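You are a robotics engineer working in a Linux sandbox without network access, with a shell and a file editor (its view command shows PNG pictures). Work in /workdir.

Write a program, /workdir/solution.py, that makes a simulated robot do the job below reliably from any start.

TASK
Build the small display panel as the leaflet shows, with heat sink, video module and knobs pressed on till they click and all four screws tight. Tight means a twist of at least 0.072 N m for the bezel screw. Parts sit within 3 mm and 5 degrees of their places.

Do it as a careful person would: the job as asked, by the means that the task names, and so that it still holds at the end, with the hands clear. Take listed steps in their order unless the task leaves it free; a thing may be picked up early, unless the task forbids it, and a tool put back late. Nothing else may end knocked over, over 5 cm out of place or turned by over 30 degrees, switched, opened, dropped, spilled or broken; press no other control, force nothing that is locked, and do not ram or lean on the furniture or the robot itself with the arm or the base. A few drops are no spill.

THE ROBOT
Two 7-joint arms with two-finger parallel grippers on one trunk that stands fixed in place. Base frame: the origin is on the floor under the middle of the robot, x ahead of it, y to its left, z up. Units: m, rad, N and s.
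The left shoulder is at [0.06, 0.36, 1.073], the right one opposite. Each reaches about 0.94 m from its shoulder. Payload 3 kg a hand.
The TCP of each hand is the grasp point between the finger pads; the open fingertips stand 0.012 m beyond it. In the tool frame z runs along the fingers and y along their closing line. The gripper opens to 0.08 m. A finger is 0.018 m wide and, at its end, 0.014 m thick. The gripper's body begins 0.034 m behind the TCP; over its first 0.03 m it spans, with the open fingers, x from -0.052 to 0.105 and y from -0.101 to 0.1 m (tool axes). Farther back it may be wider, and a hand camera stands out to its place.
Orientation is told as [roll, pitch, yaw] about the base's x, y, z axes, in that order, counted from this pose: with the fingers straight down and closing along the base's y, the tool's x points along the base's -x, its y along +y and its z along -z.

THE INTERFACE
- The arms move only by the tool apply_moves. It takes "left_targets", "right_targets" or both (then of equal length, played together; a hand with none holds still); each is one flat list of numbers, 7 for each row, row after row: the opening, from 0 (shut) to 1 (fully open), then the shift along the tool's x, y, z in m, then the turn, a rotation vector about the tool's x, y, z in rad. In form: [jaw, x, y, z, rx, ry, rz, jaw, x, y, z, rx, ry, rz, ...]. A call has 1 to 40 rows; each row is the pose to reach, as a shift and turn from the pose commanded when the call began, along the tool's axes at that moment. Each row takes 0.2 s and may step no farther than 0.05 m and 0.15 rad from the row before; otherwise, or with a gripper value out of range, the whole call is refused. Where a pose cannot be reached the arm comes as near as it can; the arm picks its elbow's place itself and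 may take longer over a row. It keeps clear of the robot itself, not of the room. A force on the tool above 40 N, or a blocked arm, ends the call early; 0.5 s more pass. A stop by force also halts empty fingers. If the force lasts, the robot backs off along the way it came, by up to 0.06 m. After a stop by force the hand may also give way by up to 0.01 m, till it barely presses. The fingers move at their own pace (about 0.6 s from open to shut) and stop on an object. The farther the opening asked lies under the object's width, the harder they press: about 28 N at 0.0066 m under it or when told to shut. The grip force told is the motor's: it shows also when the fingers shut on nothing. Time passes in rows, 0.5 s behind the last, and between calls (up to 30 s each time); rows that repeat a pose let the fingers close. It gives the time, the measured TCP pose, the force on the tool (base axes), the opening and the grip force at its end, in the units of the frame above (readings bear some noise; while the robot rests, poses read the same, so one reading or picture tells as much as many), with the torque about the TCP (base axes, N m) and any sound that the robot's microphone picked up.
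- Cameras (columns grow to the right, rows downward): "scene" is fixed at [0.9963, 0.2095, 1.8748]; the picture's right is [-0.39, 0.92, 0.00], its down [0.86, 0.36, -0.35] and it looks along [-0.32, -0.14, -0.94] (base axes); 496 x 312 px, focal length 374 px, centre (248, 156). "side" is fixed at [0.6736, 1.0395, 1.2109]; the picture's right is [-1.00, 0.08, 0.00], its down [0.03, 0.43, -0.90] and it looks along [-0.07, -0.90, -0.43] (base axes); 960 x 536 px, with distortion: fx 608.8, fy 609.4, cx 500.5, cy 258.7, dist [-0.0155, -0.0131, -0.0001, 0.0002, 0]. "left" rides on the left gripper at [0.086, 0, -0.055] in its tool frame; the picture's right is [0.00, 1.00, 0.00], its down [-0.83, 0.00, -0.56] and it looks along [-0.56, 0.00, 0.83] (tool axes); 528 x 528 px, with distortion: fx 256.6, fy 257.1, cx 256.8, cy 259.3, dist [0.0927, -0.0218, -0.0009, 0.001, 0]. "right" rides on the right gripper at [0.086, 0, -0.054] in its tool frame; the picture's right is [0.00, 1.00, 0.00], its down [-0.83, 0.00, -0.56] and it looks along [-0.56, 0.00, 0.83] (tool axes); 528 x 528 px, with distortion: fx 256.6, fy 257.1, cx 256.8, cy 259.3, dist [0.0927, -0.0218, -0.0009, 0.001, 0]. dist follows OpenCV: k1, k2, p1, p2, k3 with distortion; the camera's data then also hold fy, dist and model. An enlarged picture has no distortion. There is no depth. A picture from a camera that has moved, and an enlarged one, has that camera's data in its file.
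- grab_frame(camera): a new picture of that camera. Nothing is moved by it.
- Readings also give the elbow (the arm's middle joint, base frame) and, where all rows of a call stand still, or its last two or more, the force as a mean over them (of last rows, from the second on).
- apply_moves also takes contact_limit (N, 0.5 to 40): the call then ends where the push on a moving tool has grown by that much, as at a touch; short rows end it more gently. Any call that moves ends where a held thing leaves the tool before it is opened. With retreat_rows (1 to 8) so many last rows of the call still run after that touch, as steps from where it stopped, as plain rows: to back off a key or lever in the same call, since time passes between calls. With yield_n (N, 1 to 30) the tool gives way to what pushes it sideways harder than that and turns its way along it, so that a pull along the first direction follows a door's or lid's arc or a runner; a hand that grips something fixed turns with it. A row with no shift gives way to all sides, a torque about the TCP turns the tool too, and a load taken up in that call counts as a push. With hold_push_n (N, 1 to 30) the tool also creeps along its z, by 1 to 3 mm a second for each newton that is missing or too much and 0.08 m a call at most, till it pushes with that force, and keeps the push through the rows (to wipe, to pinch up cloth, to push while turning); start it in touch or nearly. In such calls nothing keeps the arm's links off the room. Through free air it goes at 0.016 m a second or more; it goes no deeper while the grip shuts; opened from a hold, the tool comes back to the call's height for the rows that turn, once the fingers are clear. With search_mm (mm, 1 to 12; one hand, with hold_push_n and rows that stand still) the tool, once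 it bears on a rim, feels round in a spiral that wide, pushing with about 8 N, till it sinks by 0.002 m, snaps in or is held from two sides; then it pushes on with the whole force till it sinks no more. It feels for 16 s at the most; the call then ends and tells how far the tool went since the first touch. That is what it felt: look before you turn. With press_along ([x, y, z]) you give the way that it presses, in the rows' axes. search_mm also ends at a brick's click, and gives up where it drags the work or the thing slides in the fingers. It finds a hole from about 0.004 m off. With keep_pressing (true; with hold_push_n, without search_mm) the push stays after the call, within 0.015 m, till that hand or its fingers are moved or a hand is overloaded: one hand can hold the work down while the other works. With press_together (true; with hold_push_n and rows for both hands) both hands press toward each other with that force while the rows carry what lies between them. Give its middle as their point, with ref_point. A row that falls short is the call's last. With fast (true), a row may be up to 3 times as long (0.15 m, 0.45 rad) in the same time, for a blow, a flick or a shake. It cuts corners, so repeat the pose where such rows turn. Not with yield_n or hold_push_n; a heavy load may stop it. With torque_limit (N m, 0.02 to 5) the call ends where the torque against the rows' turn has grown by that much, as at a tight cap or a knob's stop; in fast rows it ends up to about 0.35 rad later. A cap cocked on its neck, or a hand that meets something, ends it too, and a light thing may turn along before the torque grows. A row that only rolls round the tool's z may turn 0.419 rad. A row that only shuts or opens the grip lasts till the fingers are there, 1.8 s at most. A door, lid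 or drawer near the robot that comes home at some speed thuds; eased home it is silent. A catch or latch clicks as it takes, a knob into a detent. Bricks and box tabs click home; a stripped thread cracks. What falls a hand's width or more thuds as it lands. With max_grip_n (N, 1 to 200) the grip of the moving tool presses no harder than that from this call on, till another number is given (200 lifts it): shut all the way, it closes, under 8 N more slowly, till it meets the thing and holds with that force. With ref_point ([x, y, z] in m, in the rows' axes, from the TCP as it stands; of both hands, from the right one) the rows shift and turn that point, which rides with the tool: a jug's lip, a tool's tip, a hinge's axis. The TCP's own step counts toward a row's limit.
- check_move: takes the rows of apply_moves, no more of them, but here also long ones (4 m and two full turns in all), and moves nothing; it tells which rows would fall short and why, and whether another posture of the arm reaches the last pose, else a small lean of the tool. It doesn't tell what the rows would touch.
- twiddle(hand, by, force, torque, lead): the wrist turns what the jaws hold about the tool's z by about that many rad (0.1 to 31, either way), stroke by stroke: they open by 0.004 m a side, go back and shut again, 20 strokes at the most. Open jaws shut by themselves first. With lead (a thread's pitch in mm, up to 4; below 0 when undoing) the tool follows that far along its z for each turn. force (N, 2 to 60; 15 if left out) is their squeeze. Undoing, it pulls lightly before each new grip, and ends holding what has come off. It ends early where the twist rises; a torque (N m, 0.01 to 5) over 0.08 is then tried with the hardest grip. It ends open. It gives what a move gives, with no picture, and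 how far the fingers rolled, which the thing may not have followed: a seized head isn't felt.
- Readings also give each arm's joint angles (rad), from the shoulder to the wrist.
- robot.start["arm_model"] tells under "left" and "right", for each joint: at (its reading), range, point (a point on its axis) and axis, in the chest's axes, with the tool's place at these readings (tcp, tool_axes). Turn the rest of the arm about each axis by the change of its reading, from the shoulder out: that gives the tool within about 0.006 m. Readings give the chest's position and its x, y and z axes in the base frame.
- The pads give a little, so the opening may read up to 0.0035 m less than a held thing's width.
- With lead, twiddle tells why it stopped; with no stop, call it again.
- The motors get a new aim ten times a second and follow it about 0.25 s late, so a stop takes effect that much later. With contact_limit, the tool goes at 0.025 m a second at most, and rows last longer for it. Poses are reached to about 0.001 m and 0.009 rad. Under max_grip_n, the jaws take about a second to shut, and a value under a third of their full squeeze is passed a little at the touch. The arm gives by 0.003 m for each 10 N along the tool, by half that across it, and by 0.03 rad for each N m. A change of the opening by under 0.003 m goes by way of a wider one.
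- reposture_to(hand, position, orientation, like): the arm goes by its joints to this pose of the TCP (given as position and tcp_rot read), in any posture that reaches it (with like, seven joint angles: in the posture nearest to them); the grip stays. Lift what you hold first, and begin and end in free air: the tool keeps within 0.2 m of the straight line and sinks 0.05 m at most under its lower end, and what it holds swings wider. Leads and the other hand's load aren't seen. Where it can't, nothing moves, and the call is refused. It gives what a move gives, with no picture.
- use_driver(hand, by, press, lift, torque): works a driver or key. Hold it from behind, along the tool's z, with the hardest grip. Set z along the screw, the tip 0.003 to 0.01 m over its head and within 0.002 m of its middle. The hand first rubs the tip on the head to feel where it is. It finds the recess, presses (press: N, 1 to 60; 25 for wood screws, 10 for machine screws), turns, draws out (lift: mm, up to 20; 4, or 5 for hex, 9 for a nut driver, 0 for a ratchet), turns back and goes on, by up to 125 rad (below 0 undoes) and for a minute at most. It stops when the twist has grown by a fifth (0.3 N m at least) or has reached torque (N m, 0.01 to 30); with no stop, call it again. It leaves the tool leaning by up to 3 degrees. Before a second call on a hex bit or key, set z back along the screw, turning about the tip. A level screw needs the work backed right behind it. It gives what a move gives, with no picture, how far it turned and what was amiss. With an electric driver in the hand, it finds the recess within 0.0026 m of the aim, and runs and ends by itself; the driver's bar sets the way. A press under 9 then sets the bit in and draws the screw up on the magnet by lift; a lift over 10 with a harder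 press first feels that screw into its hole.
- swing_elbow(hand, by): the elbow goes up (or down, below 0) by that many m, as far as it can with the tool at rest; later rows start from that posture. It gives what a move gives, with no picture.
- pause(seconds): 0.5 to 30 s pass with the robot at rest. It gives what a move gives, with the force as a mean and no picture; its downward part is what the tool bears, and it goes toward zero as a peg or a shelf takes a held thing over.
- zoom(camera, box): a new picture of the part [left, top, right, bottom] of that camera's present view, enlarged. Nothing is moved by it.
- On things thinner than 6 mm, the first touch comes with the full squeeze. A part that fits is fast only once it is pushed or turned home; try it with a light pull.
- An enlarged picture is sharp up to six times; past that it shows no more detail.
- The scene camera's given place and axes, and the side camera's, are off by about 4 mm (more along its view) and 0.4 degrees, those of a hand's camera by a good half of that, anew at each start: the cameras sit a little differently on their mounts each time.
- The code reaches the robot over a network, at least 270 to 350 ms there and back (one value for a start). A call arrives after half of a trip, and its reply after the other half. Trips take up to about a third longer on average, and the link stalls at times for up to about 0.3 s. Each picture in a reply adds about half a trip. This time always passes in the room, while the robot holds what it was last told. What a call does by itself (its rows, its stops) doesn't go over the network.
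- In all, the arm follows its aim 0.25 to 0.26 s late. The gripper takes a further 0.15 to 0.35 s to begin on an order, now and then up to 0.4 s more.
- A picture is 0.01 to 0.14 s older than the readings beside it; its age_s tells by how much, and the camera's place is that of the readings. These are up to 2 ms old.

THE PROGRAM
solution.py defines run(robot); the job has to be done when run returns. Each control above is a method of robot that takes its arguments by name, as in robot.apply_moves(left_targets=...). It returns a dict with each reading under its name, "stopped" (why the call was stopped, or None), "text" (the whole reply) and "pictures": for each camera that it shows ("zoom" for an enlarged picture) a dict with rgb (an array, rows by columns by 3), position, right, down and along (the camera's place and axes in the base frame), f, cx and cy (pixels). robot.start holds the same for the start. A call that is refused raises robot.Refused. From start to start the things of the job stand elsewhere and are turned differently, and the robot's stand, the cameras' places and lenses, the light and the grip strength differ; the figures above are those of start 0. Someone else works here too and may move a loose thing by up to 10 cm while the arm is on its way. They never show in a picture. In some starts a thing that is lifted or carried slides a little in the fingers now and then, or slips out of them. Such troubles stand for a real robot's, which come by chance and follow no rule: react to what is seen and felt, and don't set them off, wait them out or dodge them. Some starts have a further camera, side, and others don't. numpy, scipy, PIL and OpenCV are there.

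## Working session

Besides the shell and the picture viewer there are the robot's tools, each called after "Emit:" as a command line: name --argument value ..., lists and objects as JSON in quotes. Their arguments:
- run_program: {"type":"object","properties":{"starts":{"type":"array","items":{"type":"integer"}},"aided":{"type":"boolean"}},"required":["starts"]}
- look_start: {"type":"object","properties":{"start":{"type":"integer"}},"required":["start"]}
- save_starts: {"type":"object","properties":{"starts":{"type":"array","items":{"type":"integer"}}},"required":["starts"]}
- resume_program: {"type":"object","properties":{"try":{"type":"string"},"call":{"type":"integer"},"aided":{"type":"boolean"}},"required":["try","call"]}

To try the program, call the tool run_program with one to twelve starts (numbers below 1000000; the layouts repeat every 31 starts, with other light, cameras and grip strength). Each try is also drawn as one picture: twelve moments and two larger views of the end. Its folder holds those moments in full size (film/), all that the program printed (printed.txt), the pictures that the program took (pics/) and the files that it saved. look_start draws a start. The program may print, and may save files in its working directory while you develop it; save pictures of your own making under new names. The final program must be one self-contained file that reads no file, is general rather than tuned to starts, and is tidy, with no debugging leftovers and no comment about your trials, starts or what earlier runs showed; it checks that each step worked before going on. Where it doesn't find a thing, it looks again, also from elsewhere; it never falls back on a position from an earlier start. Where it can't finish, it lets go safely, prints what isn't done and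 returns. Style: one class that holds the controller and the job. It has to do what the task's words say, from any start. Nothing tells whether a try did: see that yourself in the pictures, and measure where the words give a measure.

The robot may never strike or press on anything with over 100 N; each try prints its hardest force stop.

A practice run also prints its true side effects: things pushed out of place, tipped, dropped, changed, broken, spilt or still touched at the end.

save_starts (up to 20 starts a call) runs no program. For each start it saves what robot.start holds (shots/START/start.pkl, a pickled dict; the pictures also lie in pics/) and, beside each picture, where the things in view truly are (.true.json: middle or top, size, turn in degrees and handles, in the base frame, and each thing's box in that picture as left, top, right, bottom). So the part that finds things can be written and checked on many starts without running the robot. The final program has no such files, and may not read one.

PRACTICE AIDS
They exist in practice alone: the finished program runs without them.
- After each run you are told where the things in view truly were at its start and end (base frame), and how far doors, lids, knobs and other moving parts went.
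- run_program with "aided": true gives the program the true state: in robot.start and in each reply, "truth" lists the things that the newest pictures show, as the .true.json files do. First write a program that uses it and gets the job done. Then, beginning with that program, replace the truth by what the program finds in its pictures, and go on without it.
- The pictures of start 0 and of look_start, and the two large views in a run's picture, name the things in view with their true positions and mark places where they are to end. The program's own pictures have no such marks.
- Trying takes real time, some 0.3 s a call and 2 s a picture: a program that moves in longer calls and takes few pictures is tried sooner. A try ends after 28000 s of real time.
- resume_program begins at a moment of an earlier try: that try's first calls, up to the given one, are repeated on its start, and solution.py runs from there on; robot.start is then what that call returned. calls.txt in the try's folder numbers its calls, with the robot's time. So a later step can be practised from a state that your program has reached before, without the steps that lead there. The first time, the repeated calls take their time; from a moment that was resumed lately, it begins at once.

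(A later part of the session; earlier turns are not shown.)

```bash
cd /workdir/dev; ./lg 038_start47 0 999 150 | grep -v -E 'plan (screw|None)'
```

```text
 138  345 plan knob right w30 cost 6.8 grip 7 pick [ 0. -0. 75.] 
 142  379 look knob left ok q0.90 e6.2 rel (-26.1 131.2 -15.2 y92.8 t0.2) T-err [ 0.2 -0.9 -1.2] tilt 0 foot 740 
 147  420    .mv left 3 z 774.1 F [ 0.4  0.1 -0.2] w 60.5  r11 touch 
 148  423    .mv left 3 z 773.7 F [ 0.1 -0.6  2.6] w 60.8   
 149  429 drag (-65.6 124.8 -15.2 y92.8 t0.2) cpu 50
 149  429 set_aside (-65.6 124.8 -15.2 y92.8 t0.2) cpu 67
 149  429 free_cramped (False, 'saved 149') cpu 102
 149  429 plan knob right w30 cost 6.9 grip 7 pick [-0.1 -0.1 75.7] 
 156  470 look knob left ok q0.78 e4.8 rel (-64.0 124.7 -15.0 y77.4 t0.8) T-err [ 0.7 -0.9 -1. ] tilt 0 foot 740 
 156  470 plan knob left w30 cost 13.7 grip 24 pick [  0.4 -24.5  73.3] 
 160  493    .mv left 4 z 760.1 F [-1.4  0.5  0.1] w 36.3   
 161  499 close_on w 28.4 hover q0.00 e-0.4 off [0.25 -1.36 0.15|-0.2 -0.0 0.0] 
 164  500    .mv left z 847.8 F [ 0.  -0.2  0.3] w 0.2  r18 the held thing left the tool 
 164  506 !! set_aside the knob slipped out of the fingers
 164  506 !! free_cramped the knob slipped out of the fingers
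 229  588 look knob left NO q0.46 e0.0 rel (-12.8 -99.5 -3.8 y90.5 t81.9) T-err [-128.6  -15.9  -15.5] tilt 180 foot 758 
 235  599 look knob left NO q0.67 e0.8 rel (44.6 -7.7 18.7 y81.3 t42.5) T-err [-44.3 -67.5  12.4] tilt 180 foot 758 
 241  611 look knob left NO q0.60 e0.5 rel (-106.9 56.6 1.1 y7.5 t91.9) T-err [ 18.1  87.  -12.2] tilt 180 foot 758 
 245  619 look knob left ok q0.72 e3.2 rel (-27.8 37.9 19.9 y-90.4 t178.9) T-err [-0.2 -0.9 -2.1] tilt 180 foot 758 
 251  631 look knob left NO q0.25 e-2.2 rel (-42.2 84.0 27.2 y-90.2 t121.3) T-err [38.3 13.3  9.5] tilt 180 foot 758 
 257  643 look knob left NO q0.40 e0.0 rel (-147.4 -107.4 4.4 y89.5 t69.4) T-err [-136.9  118.7   -5.4] tilt 180 foot 758 
 263  655 look knob left ok q0.83 e2.9 rel (-28.0 37.8 20.2 y146.4 t179.1) T-err [-0.2 -0.8 -1.8] tilt 180 foot 758 
 269  667 look knob left NO q0.26 e0.0 rel (-104.0 -107.5 4.7 y89.9 t69.4) T-err [-137.    75.3   -5.1] tilt 180 foot 758 
 275  678 look knob left NO q0.60 e1.0 rel (41.0 -1.2 13.2 y83.4 t48.2) T-err [-37.8 -63.3   6.2] tilt 180 foot 758 
 281  688 look knob left NO q0.52 e0.5 rel (-112.9 41.7 20.9 y-53.5 t133.8) T-err [10.2 84.8  1.7] tilt 180 foot 758 
 285  695 look knob left NO q0.00 e0.0 rel (-97.6 -43.5 19.9 y-90.4 t105.1) T-err [-90.1  69.    4.6] tilt 180 foot 758 
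 289  702 look knob left NO q0.00 e0.0 rel (-31.0 -49.1 16.0 y88.3 t76.3) T-err [-95.8   2.6   5.2] tilt 180 foot 758 
 289  702 look knob left NO noview rel (-109.6 -42.0 4.0 y-89.9 t180.0) T-err [-80.   80.8 -18. ] tilt 180 foot 758 
 293  710 look knob left NO q0.15 e0.0 rel (-16.6 -101.0 6.5 y90.7 t81.9) T-err [-130.1  -12.1   -5.2] tilt 180 foot 758 
 319  748 find_large ('screwdriver', 'q0.47 e-0.3', '(778.0 -484.8 747.9 y93.3 t87.0)') 
 319  748 find_large ('screwdriver', 'q0.27 e-1.6', '(520.5 -280.5 747.9 y78.5 t87.0)') 
 319  748 find_large ('screwdriver', 'q0.36 e-1.0', '(640.7 265.2 747.9 y176.7 t87.0)') 
 322  759 identify nothing at [ 775.8 -488.6  750. ] 
 323  759 identify nothing at [ 777.  -473.9  750. ] 
 326  764 identify nothing at [ 600.5 -414.6  750. ] 
 329  768 identify nothing at [ 774.3 -389.1  750. ] 
 330  768 identify nothing at [ 769.9 -366.2  750. ] 
 333  772 identify nothing at [ 600.2 -364.6  750. ] 
 336  776 identify nothing at [ 781.6 -363.5  750. ] 
 337  776 identify nothing at [ 716.2 -339.3  750. ] 
 340  780 identify nothing at [ 600.4 -314.7  750. ] 
 343  784 identify nothing at [ 761.7 -305.7  750. ] 
 344  784 identify nothing at [ 777.2 -298.3  750. ] 
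 347  788 identify nothing at [ 600.1 -264.3  750. ] 
 353  800 identify nothing at [883.7 232.3 750. ] 
 353  800 survey (['knob', 'screwdriver'], 'saved 353') cpu 12
 353  800 hunt knob -> knob (782.9 17.9 773.9 y179.5 t178.9) cpu 68
 353  800 plan knob right w30 cost 6.8 grip 7 pick [-0.1  0.1 74.6] 
 359  840 look knob left ok q0.72 e3.2 rel (-28.0 37.9 20.3 y-91.5 t179.5) T-err [-0.1 -0.8 -1.6] tilt 180 foot 758 
 360  840 gauge housing left q0.96 e6.4 (744.4 -10.2 754.0 y-90.1 t0.0) 
 360  840 plan knob left w30 cost 49.6 grip 146 pick [-33.    7.7 -24.1] cpu 8
 364  879    .mv left 4 z 777.9 F [-0.3  0.3 -0.4] w 40.6   
 365  883    .mv left z 778.9 F [ 7.6 -1.6 -1.3] w 32.0   
 365  889 close_on w 32.0 hover q0.79 e2.6 off [1.05 -2.11 1.81|0.6 -0.1 0.3] 
 366  890 !! set_aside the left hand has no clear way
 366  890 !! free_cramped the left hand has no clear way
 371  902    .mv left z 788.8 F [-2.8 -7.9 12.8] w 20.4   
 372  906    .mv left z 784.0 F [ -1.1 -13.   15.8] w 25.2   
 373  908 has_slid knob False q0.22 e-1.9 [-2.82 1.36 -3.48|1.4 -0.1 -1.5] T-err [14.  17.9 -1.5] tilt 136 foot 752 at [-39.  35.  94.] 
 374  908    .mv left z 776.0 F [-3.3 -9.7 26.1] w 27.6   
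 375  910    .mv left 3 z 780.4 F [-1.6 -2.5 11.5] w 15.8  r2 touch 
 377  914    .mv left z 811.7 F [-0.1  0.6  1.1] w 21.1 thud, thud, thud  
 377  916 plan knob right w30 cost 6.8 grip 7 pick [-0.1 -0.  75.1] 
 377  916 plan knob left w30 cost 10.3 grip 40 pick [ 36.6 -43.5 -83.8] 
 377  916 free_cramped (True, 'saved 377') cpu 14
```

```bash
cd /workdir; wc -l src/*.py; ls runs | tail -30; cat src/a_geometry.py src/b_shapes.py
```

```text
  135 src/a_geometry.py
  177 src/b_shapes.py
  291 src/c_vision.py
  250 src/d_planning.py
  790 src/e_builder.py
 1643 total
034_start15
034_start17
034_start18
034_start19
034_start2
034_start3
035_start0
035_start1
035_start13
035_start14
035_start15
035_start17
035_start18
035_start19
035_start2
035_start3
036_start31
036_start32
036_start34
036_start36
036_start38
036_start44
036_start45
036_start46
036_start47
036_start48
036_start49
036_start50
037_start47
038_start47
"""Builds the small display panel with two arms, guided by the hand cameras.

Lengths are in mm and angles in degrees; only the calls to the robot use m and rad.
A pose is a 4x4 matrix. The frame of a thing lies in the middle of its underside.
"""
from itertools import product
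from types import SimpleNamespace as Record

import cv2
import numpy as np
from numpy.lib.stride_tricks import sliding_window_view
from numpy.linalg import inv, norm
from scipy.ndimage import gaussian_filter1d
from scipy.optimize import differential_evolution, least_squares
from scipy.spatial.transform import Rotation

# ---------------------------------------------------------------- geometry

X, Y, Z = np.eye(3)
DOWN = np.diag([-1.0, 1, -1, 1])
HANDS = ("left", "right")


def pose(x=0.0, y=0.0, z=0.0, yaw=0.0, pitch=0.0, roll=0.0):
    frame = np.eye(4)
    frame[:3, :3] = Rotation.from_euler("xyz", [roll, pitch, yaw], degrees=True).as_matrix()
    frame[:3, 3] = x, y, z
    return frame


def shifted(frame, by):
    frame = frame.copy()
    frame[:3, 3] += by
    return frame


def nudged(frame, step):
    """The frame shifted by step[:3] and turned about its origin by the vector step[3:] (rad)."""
    frame = shifted(frame, step[:3])
    frame[:3, :3] = Rotation.from_rotvec(step[3:]).as_matrix() @ frame[:3, :3]
    return frame


def difference(frame, other):
    """The step that nudges frame to other."""
    turn = Rotation.from_matrix(other[:3, :3] @ frame[:3, :3].T).as_rotvec()
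    return np.r_[other[:3, 3] - frame[:3, 3], turn]


def offset(frame, other):
    return norm(other[:3, 3] - frame[:3, 3])


def between(frame, other, shift, turn):
    """Poses from frame (left out) to other, at most shift mm and turn degrees apart."""
    step = difference(frame, other)
    count = int(np.ceil(max(norm(step[:3]) / shift, np.degrees(norm(step[3:])) / turn, 1)))
    return [nudged(frame, step * (i + 1) / count) for i in range(count)]


def carry(frame, points):
    return np.asarray(points, float) @ frame[:3, :3].T + frame[:3, 3]


def unit(vector):
    return vector / (norm(vector, axis=-1, keepdims=True) + 1e-12)


def heading(degrees):
    return X * np.cos(np.radians(degrees)) + Y * np.sin(np.radians(degrees))


def bearing(vector):
    return np.degrees(np.arctan2(vector[1], vector[0]))


def angle(one, other):
    return np.degrees(np.arccos(np.clip(unit(one) @ unit(other), -1, 1)))


def tilt(frame):
    return angle(frame[:3, 2], Z)


def block(half_x, half_y, foot, top, x=0.0, y=0.0, corner=0.0):
    """A solid: an upright box with rounded corners."""
    return [x, y, (foot + top) / 2, half_x, half_y, (top - foot) / 2, corner]


def post(radius, foot, top, x=0.0, y=0.0):
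    return block(radius, radius, foot, top, x, y, radius)


def gap(points, solids):
    """Signed distance of each point from the nearest solid."""
    over = np.abs(points[..., None, :] - solids[:, :3]) - solids[:, 3:6]
    a, b, up = over[..., 0] + solids[:, 6], over[..., 1] + solids[:, 6], over[..., 2]
    side = np.hypot(a.clip(0), b.clip(0)) + np.maximum(a, b).clip(None, 0) - solids[:, 6]
    return (np.hypot(side.clip(0), up.clip(0)) + np.maximum(side, up).clip(None, 0)).min(-1)


def distance(thing, points, limit):
    """Signed distance of each point from a thing, or limit where that is less."""
    form, local = thing.form, carry(inv(thing.pose), points)
    near = ((local > form.low - limit) & (local < form.high + limit)).all(-1)
    distances = np.full(near.shape, float(limit))
    if near.any():
        distances[near] = gap(local[near], form.solids).clip(None, limit)
    return distances


def hidden(thing, points, eye, graze=0.2):
    """Which of the points a thing hides from the eye. A line of sight may cut graze mm into it."""
    solids, back = thing.form.solids, inv(thing.pose)
    points, eye = carry(back, points), carry(back, eye)
    sight = unit(eye - points) + 1e-9
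    middles, halves = (solids[:, :3] - points[:, None]) / sight[:, None], solids[:, 3:6] / np.abs(sight[:, None])
    enter = (middles - halves).max(2).clip(1)
    leave = np.minimum((middles + halves).min(2), norm(eye - points, axis=1)[:, None])
    rays, met = np.nonzero(enter < leave)
    chords = points[rays] + sight[rays] * np.linspace(enter[rays, met], leave[rays, met], 5)[..., None]
    return np.bincount(rays[gap(chords, solids).min(0) < -graze], minlength=len(points)) > 0


def skin(solid):
    """Points spread along the edges of a solid."""
    half, corner = solid[3:6], solid[6]
    spacing = np.clip(half.max() / 4, 3, 12)
    lines = [np.linspace(-h, h, int(np.ceil(2 * h / spacing)) + 1) for h in half]
    grid = np.stack(np.meshgrid(*lines), -1).reshape(-1, 3)
    grid = grid[(np.abs(grid) > half - 1e-6).sum(1) > 1]
    core = grid[:, :2].clip(corner - half[:2], half[:2] - corner)
    out = grid[:, :2] - core
    grid[:, :2] = core + unit(out) * norm(out, axis=1, keepdims=True).clip(0, corner)
    return grid + solid[:3]


# ---------------------------------------------------------------- what things look like
# An edge sample holds its place, tangent and outward direction, two normals, and the colour on its inner side.
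# A mark has the normal of the face that it lies on; an outline has those of the two faces that meet in it.

ANY, LIGHT, BLUE, GREEN = range(4)
DARK, WARM, RED = -LIGHT, -BLUE, -GREEN


def sample(place, tangent, outward, colour, other_face=None):
    faces = np.r_[Z, 0 * Z] if other_face is None else np.r_[outward, other_face]
    outward = outward if other_face is None else outward + other_face
    return np.r_[place, tangent, outward * (-1 if colour < 0 else 1), faces, abs(colour)]


def moved(samples, frame):
    return [np.r_[carry(frame, edge[:3]), np.ravel(edge[3:15].reshape(4, 3) @ frame[:3, :3].T), edge[15]]
            for edge in samples]


def circle(radius, z, colour, count, x=0.0, y=0.0, face=None):
    return [sample([x, y, z] + radius * heading(a), heading(a + 90), heading(a), colour, face)
            for a in np.arange(count) * 360 / count]


def rectangle(half_x, half_y, z, colour, spacing, x=0.0, y=0.0, corner=0.0, face=None):
    samples = []
    for a in (0, 90, 180, 270):
        away, half = (half_y, half_x - corner) if a % 180 else (half_x, half_y - corner)
        count = max(1, round(2 * half / spacing))
        for along in (2 * np.arange(count) + 1 - count) * half / count:
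            place = [x, y, z] + away * heading(a) + along * heading(a + 90)
            samples.append(sample(place, heading(a + 90), heading(a), colour, face))
    return samples


def outline(solid, colour, spacing, ends=(Z, -Z)):
    """The edges of a solid that can make up its silhouette."""
    x, y, z, half_x, half_y, half_z, corner = solid
    samples = []
    for face in ends:
        level = z + face[2] * half_z
        if corner == half_x:
            samples += circle(corner, level, colour, round(6.3 * corner / spacing), x, y, face)
        else:
            samples += rectangle(half_x, half_y, level, colour, spacing, x, y, corner, face)
    count, step = max(1, round(2 * half_z / spacing)), 15 if corner else 90
    for a, i in product(np.arange(step / 2, 360, step), range(count)):
        core = np.sign(heading(a)) * [half_x - corner, half_y - corner, 0]
        place = [x, y, z + (2 * i + 1 - count) * half_z / count] + core + corner * heading(a)
        samples.append(sample(place, Z, heading(a - step / 2), colour, heading(a + step / 2)))
    return samples


def rounded_outline(solid, colour, spacing):
    """The same for a solid whose level edges are rounded like its upright ones."""
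    samples, corner = [], solid[6]
    for frame in (pose(*solid[:3]), pose(*solid[:3], pitch=90), pose(*solid[:3], roll=90)):
        half_x, half_y, half_z = np.abs(solid[3:6] @ frame[:3, :3])
        samples += moved(outline([0, 0, 0, half_x, half_y, half_z - corner, corner], colour, spacing, ends=()), frame)
    return samples


def shape(solids, edges=(), grain=1.0, fold=1):
    """grain: mm per cell when searching; fold: like positions in a turn, 0 for a round thing."""
    solids = np.array(solids, float)
    low, high = (solids[:, :3] - solids[:, 3:6]).min(0), (solids[:, :3] + solids[:, 3:6]).max(0)
    return Record(solids=solids, edges=np.array(edges), grain=grain, fold=fold, low=low, high=high,
                  middle=(low + high) / 2, radius=norm(high - low) / 2, skin=np.vstack([skin(s) for s in solids]))


BENCH = 740.0
PLATES = ("tray", "rest")
ONE_WAY = ("display", "bezel")  # these look the same either way round, but go in the way they are laid out
HOLES = [(109, -42), (109, 42), (-109, -42), (-109, 42)]
SHAFTS = [(-98, 0), (98, 0)]


def round_shapes():
    sides = outline(post(14.75, 0.2, 11.9), DARK, 3, ends=[-Z]) + outline(post(14.56, 11.9, 16.6), ANY, 2, ends=[Z])
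    seam = circle(14.57, 11.9, LIGHT, 48, face=-Z) + circle(14.57, 11.9, DARK, 48, face=Z)
    knob = shape([post(14.7, 0, 17), post(13.5, 17, 18)], sides + seam + moved(circle(3.5, 0, ANY, 16), DOWN), 0.8, 0)
    rims = circle(16.9, 15, ANY, 24) + moved(circle(16.9, -0.1, ANY, 24), DOWN)
    speaker = shape([post(17, 0, 15)], outline(post(16.9, 0.1, 15), ANY, 3) + circle(15.4, 15, DARK, 48) + rims, 0.6, 0)
    head, crown = post(4.7, 12, 14.7), circle(3.62, 15.7, LIGHT, 24) + circle(2.85, 15.7, DARK, 24)
    ends = circle(3.7, 15.7, ANY, 20, face=Z) + circle(1.75, 0, ANY, 16, face=-Z)
    screw = shape([head, post(3.6, 14, 15.7), post(2.4, 0, 12)],
                  outline(head, ANY, 1) + outline(post(2.35, 1, 11.7), ANY, 0.7, ends=()) + crown + ends, 0.3, 0)
    return dict(knob=knob, speaker=speaker, screw=screw)


def module_shapes():
    body, label = block(12.9, 19.9, 5.3, 12.85, corner=1), rectangle(8.04, 13.05, 14, WARM, 2)
    plug = outline(block(3.9, 13.9, 0, 5.3, corner=1), DARK, 2)
    video = shape([body, block(4, 14, 0, 14)], outline(body, BLUE, 3) + label + plug, 1.2, 2)
    rows = np.linspace(-13.58, 13.58, 6)
    tips = [edge for x, y in product(rows, repeat=2) for edge in rectangle(1.42, 1.42, 13, LIGHT, 3, x, y)]
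    comb = [edge for y in rows for edge in rectangle(5, 1.42, 15, LIGHT, 3, -8, y) if abs(edge[3]) > 0.5]
    combs = [edge for turn in range(0, 360, 90) for edge in moved(comb, pose(yaw=turn, pitch=90))]
    sink = shape([block(15, 15, 0, 13)], tips + combs + rectangle(14.8, 14.8, 0.2, ANY, 2.5, face=-Z)
                 + moved(rectangle(14.8, 14.8, -0.2, ANY, 2.5), DOWN), 0.6, 4)
    return dict(video=video, sink=sink)


def large_shapes():
    plate, socket = block(48, 27, 0, 1.6, corner=2), block(6.57, 16.45, 1.6, 6.1, 23)
    marks = (circle(4, 1.6, WARM, 16, 42, 14) + circle(4, 1.6, WARM, 16, -42, -21)
             + rectangle(11.15, 11.15, 2.8, RED, 4, -18) + outline(socket, LIGHT, 3))
    board = shape([plate, socket, block(1, 17.5, 1.6, 6.1, -1.5), block(1, 17.5, 1.6, 6.1, -34.5),
                   block(3, 13, 1.6, 10, -44, 5)], outline(plate, GREEN, 4) + marks, 1.6)
    body = block(78, 28, 0, 9.3)
    display = shape([body], outline(body, ANY, 8) + rectangle(76.2, 26.1, 9.3, BLUE, 4), 2, 2)
    bars = [block(125, 16.3, 0, 6, 0, y, 8) for y in (-41.7, 41.7)] + [block(25.2, 50, 0, 6, x) for x in (-99.8, 99.8)]
    trim = rectangle(76.7, 27.7, 6.3, LIGHT, 5, corner=3) + rectangle(74.6, 25.6, 6.3, DARK, 5, corner=1)
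    bezel = shape(bars, outline(block(125, 58, 0, 6, corner=12), DARK, 10) + trim, 2.2, 2)
    return dict(board=board, display=display, bezel=bezel)


def housing_shapes():
    walls = [block(120, 1.5, 0, 39, 0, y) for y in (-56.5, 56.5)] + [block(1.5, 53, 0, 39, x) for x in (-123.5, 123.5)]
    inside = ([block(125, 58, 0, 4, corner=12), post(20.5, 0, 9.5, 51)] + [post(7, 0, 38.1, *at) for at in HOLES]
              + [block(4.5, 31.5, 0, 35, x) for x in (-77.3, 77.3)] + [post(3, 0, 60, *at) for at in SHAFTS]
              + [block(8, 8, 0, 33, *at) for at in SHAFTS]
              + [block(1, 3, 0, 30, *at) for at in product((-60, 60), (-52, 52))])
    inserts = [edge for at in HOLES for edge in outline(post(5.5, 38.1, 39, *at), WARM, 1.4)]
    housing = shape(walls + inside, inserts + rectangle(125, 58, 39, DARK, 10, corner=12, face=Z), 1.8, 2)
    posts = [post(10, 0, 26, *at) for at in [*product((-85, 85), (-68.5, 68.5)), (-135.5, 0), (135.5, 0)]]
    nest = shape([block(125, 87.5, -14, 0, -34), post(87.5, -14, 0, 91.5)] + posts)
    return dict(housing=housing, nest=nest)


def bench_shapes():
    tray, rest, holder = block(110, 80, 0, 11, corner=10), block(100, 80, 0, 4, corner=10), block(52, 35, 0, 70)
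    plain = {kind: shape([body], outline(body, DARK, 6), 3, 2)
             for kind, body in dict(tray=tray, rest=rest, holder=holder).items()}
    steps = [block(210, 96 - 7 * i, 0, 20 * i + 20, 0, 7 * i + 1) for i in range(14)]
    leaflet = shape(steps, [edge for edge in rectangle(210, 96, 0, WARM, 5) if edge[1] < 0], 3)
    sections = [(post(2.9, -4, 99), WARM), (post(13.5, 100, 122), WARM), (post(14.5, 122, 142), DARK),
                (post(17, 142, 186), DARK), (post(16.8, 186, 201), WARM)]
    screwdriver = shape([body for body, _ in sections],
                        [edge for body, colour in sections for edge in outline(body, colour, 4)], 3, 0)
    unknown = shape([block(700, 400, -14, 90), block(700, 200, -14, 255, 0, 280)])  # room for what is not yet seen
    stand = shape([block(100, 55, -19, -4)])
    return dict(plain, leaflet=leaflet, screwdriver=screwdriver, unknown=unknown, stand=stand)


def driver_shapes():
    cross = [edge for half in ((5, 1.1), (1.1, 5)) for edge in rectangle(*half, 220, LIGHT, 1.4) if norm(edge[:2]) > 2.2]
    solids = [block(21, 21, 118, 214, corner=7), block(18.5, 18.5, 114.5, 217.5, corner=7), post(14, 86, 219.8),
              post(34, 98, 106), post(2.9, 0, 86)]
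    driver = shape(solids, rounded_outline(block(21.05, 21.05, 112, 220, corner=6.73), BLUE, 4) + cross, 1.5, 4)
    shaft = [post(2.9, 7.5, 19), post(3.3, 19, 32)]
    return dict(driver=driver, bit=shape(shaft, [edge for part in shaft for edge in outline(part, ANY, 0.8, ends=())], 0.5, 0))


def robot_shapes():
    finger = shape([block(9, 7, -5, 12.3, 0, 7), block(9.5, 10, -14, -5, 0, 10), block(10.5, 12.8, -33, -14, 0, 12.8)])
    body = [block(13.5, 101, -38, -33.5), block(18.5, 101.5, -48, -37), block(23, 102, -62, -48),
            block(32, 103, -105, -62), block(12.5, 17, -85, -44.5, -40), post(50, -270, -105)]
    camera = [block(8, 15, -62, -48.5, 96), block(18, 15, -85, -56, 91), block(27, 15, -100, -68, 52)]
    palm = shape(body + camera)
    return dict(finger=finger, palm=palm, forearm=shape([post(62, -55, 250)]))


SHAPES = {**round_shapes(), **module_shapes(), **large_shapes(), **housing_shapes(), **bench_shapes(),
          **driver_shapes(), **robot_shapes()}


def make_thing(kind, frame):
    """hand and held: who holds it, and its pose in that tool's frame; trail: where it was carried;
    fitted: found in its seat; fast: clicked in or tightened."""
    return Record(kind=kind, form=SHAPES[kind], pose=frame, hand=None, held=None, trail=[], fitted=False, fast=False)


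def middle(thing):
    return carry(thing.pose, thing.form.middle)
```

```bash
cd /workdir; cat src/c_vision.py
```

```text
# ---------------------------------------------------------------- vision

CHANNELS = np.array([[1 / 3, 1 / 3, 1 / 3], [-0.7, 0, 0.7], [-0.5, 1, -0.5]], np.float32)
DIRECTIONS = 16
FAINT = 0.018


def make_view(picture, hand, mount):
    """An enlarged picture with its camera's pose; mount corrects the pose that came with it."""
    told = np.eye(4)
    axes = np.column_stack([picture["right"], picture["down"], picture["along"]])
    told[:3, :3], told[:3, 3] = Rotation.from_matrix(axes).as_matrix(), 1000 * np.array(picture["position"])
    return Record(image=picture["rgb"].astype(np.float32), hand=hand, told=told, pose=told @ mount,
                  focal=picture["f"], centre=np.array([picture["cx"], picture["cy"]]) - 0.5)


def project(view, points):
    local = (points - view.pose[:3, 3]) @ view.pose[:3, :3]
    return local[..., :2] / local[..., 2:].clip(1) * view.focal + view.centre


def in_picture(view, pixels):
    return ((pixels > 3) & (pixels < np.array(view.image.shape[1::-1]) - 4)).all(-1)


def onto_level(view, points, level):
    """Where the lines of sight through the points cross a height."""
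    eye = view.pose[:3, 3]
    return eye + (points - eye) * ((level - eye[2]) / (points - eye)[..., 2:])


def plan_view(view, centre, cells, grain):
    """The picture laid onto a level square about centre: colours, what is in view, and places."""
    offsets = np.arange(-cells, cells + 1) * grain
    places = centre + offsets[:, None, None] * X + offsets[None, :, None] * Y
    pixels = project(view, places).astype(np.float32)
    shrink = grain * view.focal / norm(centre - view.pose[:3, 3])
    smooth = cv2.GaussianBlur(view.image, (0, 0), max(0.3, 0.4 * shrink))
    colours = cv2.remap(smooth, pixels, None, cv2.INTER_LINEAR, borderMode=cv2.BORDER_REPLICATE)
    return colours, in_picture(view, pixels), places


def seen_edges(form, frame, view, screens=()):
    """The edge samples that neither the thing itself nor one of the screens hides."""
    edges, eye = form.edges, view.pose[:3, 3]
    sight = unit(carry(inv(frame), eye) - edges[:, :3])
    one, other = (sight * edges[:, 9:12]).sum(1), (sight * edges[:, 12:15]).sum(1)
    edges = edges[np.where(other == 0, one > 0.25, one * other < 0)]
    places, centre = carry(frame, edges[:, :3]), carry(frame, form.middle)
    free = ~hidden(Record(form=form, pose=frame), places, eye, 0.45)
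    for screen in screens:
        if norm(np.cross(middle(screen) - eye, unit(centre - eye))) < screen.form.radius + form.radius:
            free &= ~hidden(screen, places, eye)
    return edges[free]


def across(mapping, edges):
    """Places and outward normals of edge samples under a mapping into a plane."""
    places = mapping(edges[:, :3])
    normals = unit(mapping(edges[:, :3] + 0.1 * edges[:, 3:6]) - places)[:, ::-1] * [1, -1]
    outward = mapping(edges[:, :3] + 0.1 * edges[:, 6:9]) - places
    return places, normals * np.where((normals * outward).sum(1) < 0, -1, 1)[:, None]


def edge_maps(view, centre, cells, grain):
    """For each colour and direction, how much each cell speaks for (+) or against (-) such an edge."""
    colours, valid, _ = plan_view(view, centre, cells, grain)
    channels = cv2.GaussianBlur(np.log(colours + 12) @ CHANNELS.T, (0, 0), 0.6)
    falls = -np.stack(np.gradient(channels, axis=(0, 1)), -1)
    sizes = norm(falls, axis=-1)
    ways = np.array([heading(a)[:2] for a in np.arange(DIRECTIONS) * 360 / DIRECTIONS], np.float32)
    votes = np.square(np.square((unit(falls) @ ways.T).clip(0))) * (sizes ** 2 / (sizes ** 2 + 0.03 ** 2))[..., None]
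    either = votes.max(2, keepdims=True)
    votes = np.concatenate([np.maximum(either, np.roll(either, DIRECTIONS // 2, -1)), votes], 2)
    votes = np.ascontiguousarray(votes.reshape(*valid.shape, -1), np.float32)
    votes = 0.75 * cv2.dilate(votes, np.ones((3, 3))) + 0.25 * votes
    return np.ascontiguousarray(((votes - 0.4) * valid[..., None]).transpose(2, 0, 1), np.float32)


def scan(form, views, frames, reach):
    """Tries each frame at every level shift up to reach, and returns it at its best, with a score."""
    points = np.vstack([carry(frame, form.edges[:, :3]) for frame in frames])
    centre = points.mean(0)
    size = np.abs(points - centre).max(0)
    shifts, extent = int(reach / form.grain), int((size[:2].max() + 1.5 * size[2]) / form.grain) + 4
    scores = np.zeros((len(frames), 2 * shifts + 1, 2 * shifts + 1), np.float32)
    for view in views:
        maps = edge_maps(view, centre, shifts + extent, form.grain)
        windows = sliding_window_view(maps, scores.shape[1:], (1, 2))
        for score, frame in zip(scores, frames):
            edges = seen_edges(form, frame, view)
            places, normals = across(lambda p: onto_level(view, carry(frame, p), centre[2])[:, :2], edges)
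            i, j = (np.rint((places - centre[:2]) / form.grain).astype(int).clip(-extent, extent) + extent).T
            way = np.rint(bearing(normals.T) * DIRECTIONS / 360).astype(int) % DIRECTIONS
            score += windows[edges[:, 15].astype(int) * DIRECTIONS + way, i, j].sum(0)
    cells = [np.array(np.unravel_index(score.argmax(), score.shape)) - shifts for score in scores]
    return [(score.max(), shifted(frame, form.grain * np.r_[cell, 0]))
            for score, frame, cell in zip(scores, frames, cells)]


def ranked(pairs):
    """The items of (score, item) pairs, from the highest score down."""
    return [item for _, item in sorted(pairs, key=lambda pair: -pair[0])]


def search(form, views, frames, reach, keep):
    return ranked(scan(form, views, frames, reach))[:keep]


def match_edges(form, frame, view, reach, screens=()):
    """Looks across each edge sample, up to reach mm, for its edge in the picture."""
    edges = seen_edges(form, frame, view, screens)
    pixels, normals = across(lambda p: project(view, carry(frame, p)), edges)
    scale = view.focal / carry(inv(view.pose) @ frame, form.middle)[2]
    span = max(reach * scale, 2.5)
    offsets = np.arange(-span - 3, span + 3, 0.25)
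    inside = in_picture(view, pixels)
    edges, pixels, normals = edges[inside], pixels[inside], normals[inside]
    if len(edges) < 6:
        return None
    lines = pixels[:, None] + normals[:, None] * offsets[:, None]
    beside = (normals[:, ::-1] * [1, -1])[:, None]
    profiles = np.mean([cv2.remap(view.image, (lines + k * beside).astype(np.float32), None, cv2.INTER_CUBIC,
                                  borderMode=cv2.BORDER_REPLICATE) for k in (-1.5, 0, 1.5)], 0)
    falls = -4 * gaussian_filter1d(profiles, 3.5, axis=1, order=1) @ CHANNELS.T
    falls = np.concatenate([norm(falls, axis=2, keepdims=True), falls], 2)
    rows = np.arange(len(edges))
    strength = falls[rows, :, edges[:, 15].astype(int)] / (profiles.mean((1, 2)) + 12)[:, None]
    peak = (strength >= np.roll(strength, 1, 1)) & (strength > np.roll(strength, -1, 1)) & (np.abs(offsets) <= span)
    merit = np.sqrt(strength.clip(0)) * peak * (1 - 0.5 * (offsets / span) ** 2)
    best = merit.argmax(1)
    found = (strength * peak)[rows, best].clip(0)
    return Record(view=view, points=edges[:, :3], pixels=lines[rows, best], normals=normals, scale=scale,
                  span=span, miss=offsets[best], weight=found ** 4 / (found ** 4 + FAINT ** 4))


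def misses(match, frame):
    return ((project(match.view, carry(frame, match.points)) - match.pixels) * match.normals).sum(1)


def fit(form, frame, views, slack, screens=(), reach=None):
    """Moves frame till the thing's edges lie on those in the pictures.

    slack tells how far it may be off: in level shift, in height (mm) and in tilt (degrees).
    Returns the pose, the share of the edges that were found, and the weight of evidence.
    """
    start = frame = frame @ pose(*form.middle)
    back = pose(*-form.middle)
    stiffness = np.diag(1 / np.r_[slack[0], slack[0], slack[1], np.radians([slack[2], slack[2], 20])] ** 2)
    reach = reach or 2 * form.grain
    for share in (1, 0.7, 0.45, 0.3, 0.2):
        matches = [m for view in views if (m := match_edges(form, frame @ back, view, share * reach, screens))]
        for _ in range(3):
            normal, pull = stiffness.copy(), stiffness @ difference(frame, start)
            for m in matches:
                camera, places = m.view.pose, carry(frame @ back, m.points)
                local = carry(inv(camera), places)
                slope = np.c_[m.normals, -(m.normals * local[:, :2]).sum(1) / local[:, 2]]
                slope = slope * (m.view.focal / local[:, 2:]) @ camera[:3, :3].T
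                slope = np.c_[slope, np.cross(places - frame[:3, 3], slope)]
                miss = misses(m, frame @ back)
                weighted = slope.T * (0.3 * m.weight / (1 + (3 * miss / m.span) ** 2))
                normal += weighted @ slope
                pull -= weighted @ miss
            frame = nudged(frame, np.linalg.solve(normal, pull))
    frame = frame @ back
    hits = [m.weight / (1 + (misses(m, frame) / max(1.2, 0.3 * m.scale, 0.4 * form.grain * m.scale)) ** 4) for m in matches]
    hits = np.concatenate(hits + [np.zeros(1)])
    return Record(pose=frame, quality=hits.mean(), evidence=(hits - 0.4 - 0.08 * (tilt(frame) > 8)).sum() / len(hits) ** 0.5)


def calibrate(frame, matches):
    """Finds a thing's pose, and how each camera sits on its hand, from edges matched in many views."""
    spread = np.array([[20, 20, 0.1, 0.002, 0.002, 0.1]] + 2 * [[2, 2, 2, 0.001, 0.001, 0.001]])

    def unpack(values):
        step, *errors = values.reshape(3, 6) * spread
        return nudged(frame, step), {hand: nudged(pose(), error) for hand, error in zip(HANDS, errors)}

    def residuals(values):
        place, mounts = unpack(values)
        for m in matches:
            m.view.pose = m.view.told @ mounts[m.view.hand]
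        return np.concatenate([0.5 * m.weight * np.arctan(misses(m, place)) for m in matches] + [values])

    return unpack(least_squares(residuals, np.zeros(18)).x)


def attitudes(form, centre, leans):
    """Poses of a thing with its middle at centre, for each of the leans and in all directions."""
    step = min(15, np.degrees(2.6 * form.grain / form.radius))
    spins = np.arange(0, 360 / form.fold, step) if form.fold else [0]
    turns = []
    for lean in leans:
        slope = min(lean, 180 - lean)
        if slope < 80:
            ways = np.arange(0, 360, 360 if slope == 0 else 60 if slope < 20 else 30 if slope < 40 else 20)
            turns += [pose(yaw=way, pitch=lean) @ pose(yaw=spin - way) for way, spin in product(ways, spins)]
        else:
            sides = np.arange(0, 360 / form.fold, 90) if form.fold else [0]
            turns += [pose(yaw=way, pitch=lean) @ pose(yaw=side) for way in np.arange(0, 360, step) for side in sides]
    return [shifted(turn, centre - carry(turn, form.middle)) for turn in turns]


def resting(form, frame, spot):
    """The frame shifted so that the thing rests on a spot."""
    return shifted(frame, spot - np.r_[carry(frame, form.middle)[:2], carry(frame, form.skin)[:, 2].min()])


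def best_fit(form, guesses, views, slack, screens=(), reach=None):
    return max((fit(form, guess, views, slack, screens, reach) for guess in guesses), key=lambda found: found.evidence)


def crossing(form, views, sightings):
    """Where the lines of sight meet to a thing that was seen in each view, scored lower where they miss."""
    centres = [carry(frame, form.middle) for _, frame in sightings]
    sights = [unit(centre - view.pose[:3, 3]) for centre, view in zip(centres, views)]
    normals = [1.0001 * np.eye(3) - np.outer(sight, sight) for sight in sights]
    place = np.linalg.solve(sum(normals), sum(normal @ centre for normal, centre in zip(normals, centres)))
    miss = norm(normals[0] @ (place - centres[0])) / form.grain
    return sum(score for score, _ in sightings) / (1 + (miss / 5) ** 2), place


def locate(form, views, frames, reach, slack, screens=()):
    """The best fit of a thing that lies like one of the frames, within reach of it; with two views, at any height."""
    guesses = search(form, views, frames, reach, 4)
    if len(views) > 1:
        scans = [scan(form, [view], frames, reach) for view in views]
        first, *rest = ranked(crossing(form, views, sightings) for sightings in zip(*scans))
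        for centre in [first] + [place for place in rest if norm(place - first) > 4 * form.grain][:2]:
            centred = [shifted(frame, centre - carry(frame, form.middle)) for frame in frames]
            guesses += search(form, views, centred, 4 * form.grain, 3)
    return best_fit(form, guesses, views, slack, screens)


def sweep(form, views, frames, reach):
    """The best fit of a large thing at the height of the frames, anywhere within reach of them."""
    count = int(np.ceil(reach * np.ptp(carry(frames[0], form.edges[:, :3])[:, 2]) / (2400 * form.grain))) or 1
    offsets = (2 * np.arange(count) + 1 - count) * reach / count
    guesses = [guess for x, y in product(offsets, repeat=2)
               for guess in search(form, views, [shifted(frame, [x, y, 0]) for frame in frames], reach / count, 3)]
    return best_fit(form, guesses, views, (20, 0.1, 0.02))


def silhouette(view, points):
    mask = np.zeros(view.image.shape[:2], np.uint8)
    points = points[carry(inv(view.pose), points)[:, 2] > 10]
    if len(points):
        cv2.fillConvexPoly(mask, cv2.convexHull(np.rint(project(view, points)).astype(np.int32)), 1)
    return mask


def covered(view, things):
    """The pixels that known things account for. The top of a plate stays open: parts may lie there."""
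    mask, rim = np.zeros(view.image.shape[:2], np.uint8), np.ones((7, 7))
    for thing in things:
        parts = np.max([silhouette(view, carry(thing.pose, skin(solid))) for solid in thing.form.solids], 0)
        parts = cv2.dilate(parts, rim)
        if thing.kind in PLATES:
            top = thing.form.skin[thing.form.skin[:, 2] > thing.form.high[2] - 0.1]
            parts &= ~cv2.erode(silhouette(view, carry(thing.pose, top)), rim)
        mask |= parts
    return mask > 0


def specks(view, things):
    """Places on the bench that show detail which no known thing accounts for, each with a score."""
    free = ~covered(view, things)
    channels = cv2.GaussianBlur(np.log(view.image + 12) @ CHANNELS.T, (0, 0), 1)
    down, right = np.gradient(channels * [1, 2, 2], axis=(0, 1))
    slopes = ((right + 1j * down) ** 2).sum(2)
    detail = (np.sqrt(np.abs(slopes)) / 0.04 - 0.4).clip(0, 1)
    plain = free & (detail == 0)
    if not plain.any():
        return []
    channels -= np.median(channels[plain & (channels[..., 0] >= np.median(channels[plain, 0]))], 0)
    detail *= cv2.dilate(channels[..., 0], np.ones((9, 9))) > -0.6
    bench = plain & (norm(channels / [0.6, 0.07, 0.07], axis=2) < 1)
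    patches = cv2.findNonZero(cv2.erode(bench.astype(np.uint8), np.ones((7, 7))))
    weight = np.full(free.shape, 0.1)
    if patches is not None:
        cv2.fillConvexPoly(weight, cv2.convexHull(patches), 1)
    ways = np.angle(slopes)
    votes = np.dstack([np.ones_like(ways), np.cos(ways), np.sin(ways)]) * (detail * free * weight)[..., None]
    pooled = [cv2.GaussianBlur(votes, (0, 0), size, borderType=cv2.BORDER_CONSTANT) for size in (6, 16)]
    score = np.max([v[..., 0] - 1.2 * norm(v[..., 1:], axis=2) for v in pooled], 0)  # straight edges cancel
    rows, columns = np.nonzero((score == cv2.dilate(score, np.ones((21, 21)))) & (score > 0.06))
    rays = np.c_[(np.c_[columns, rows] - view.centre) / view.focal, np.ones(len(rows))]
    return list(zip(score[rows, columns], onto_level(view, carry(view.pose, rays), BENCH + 10)))
```

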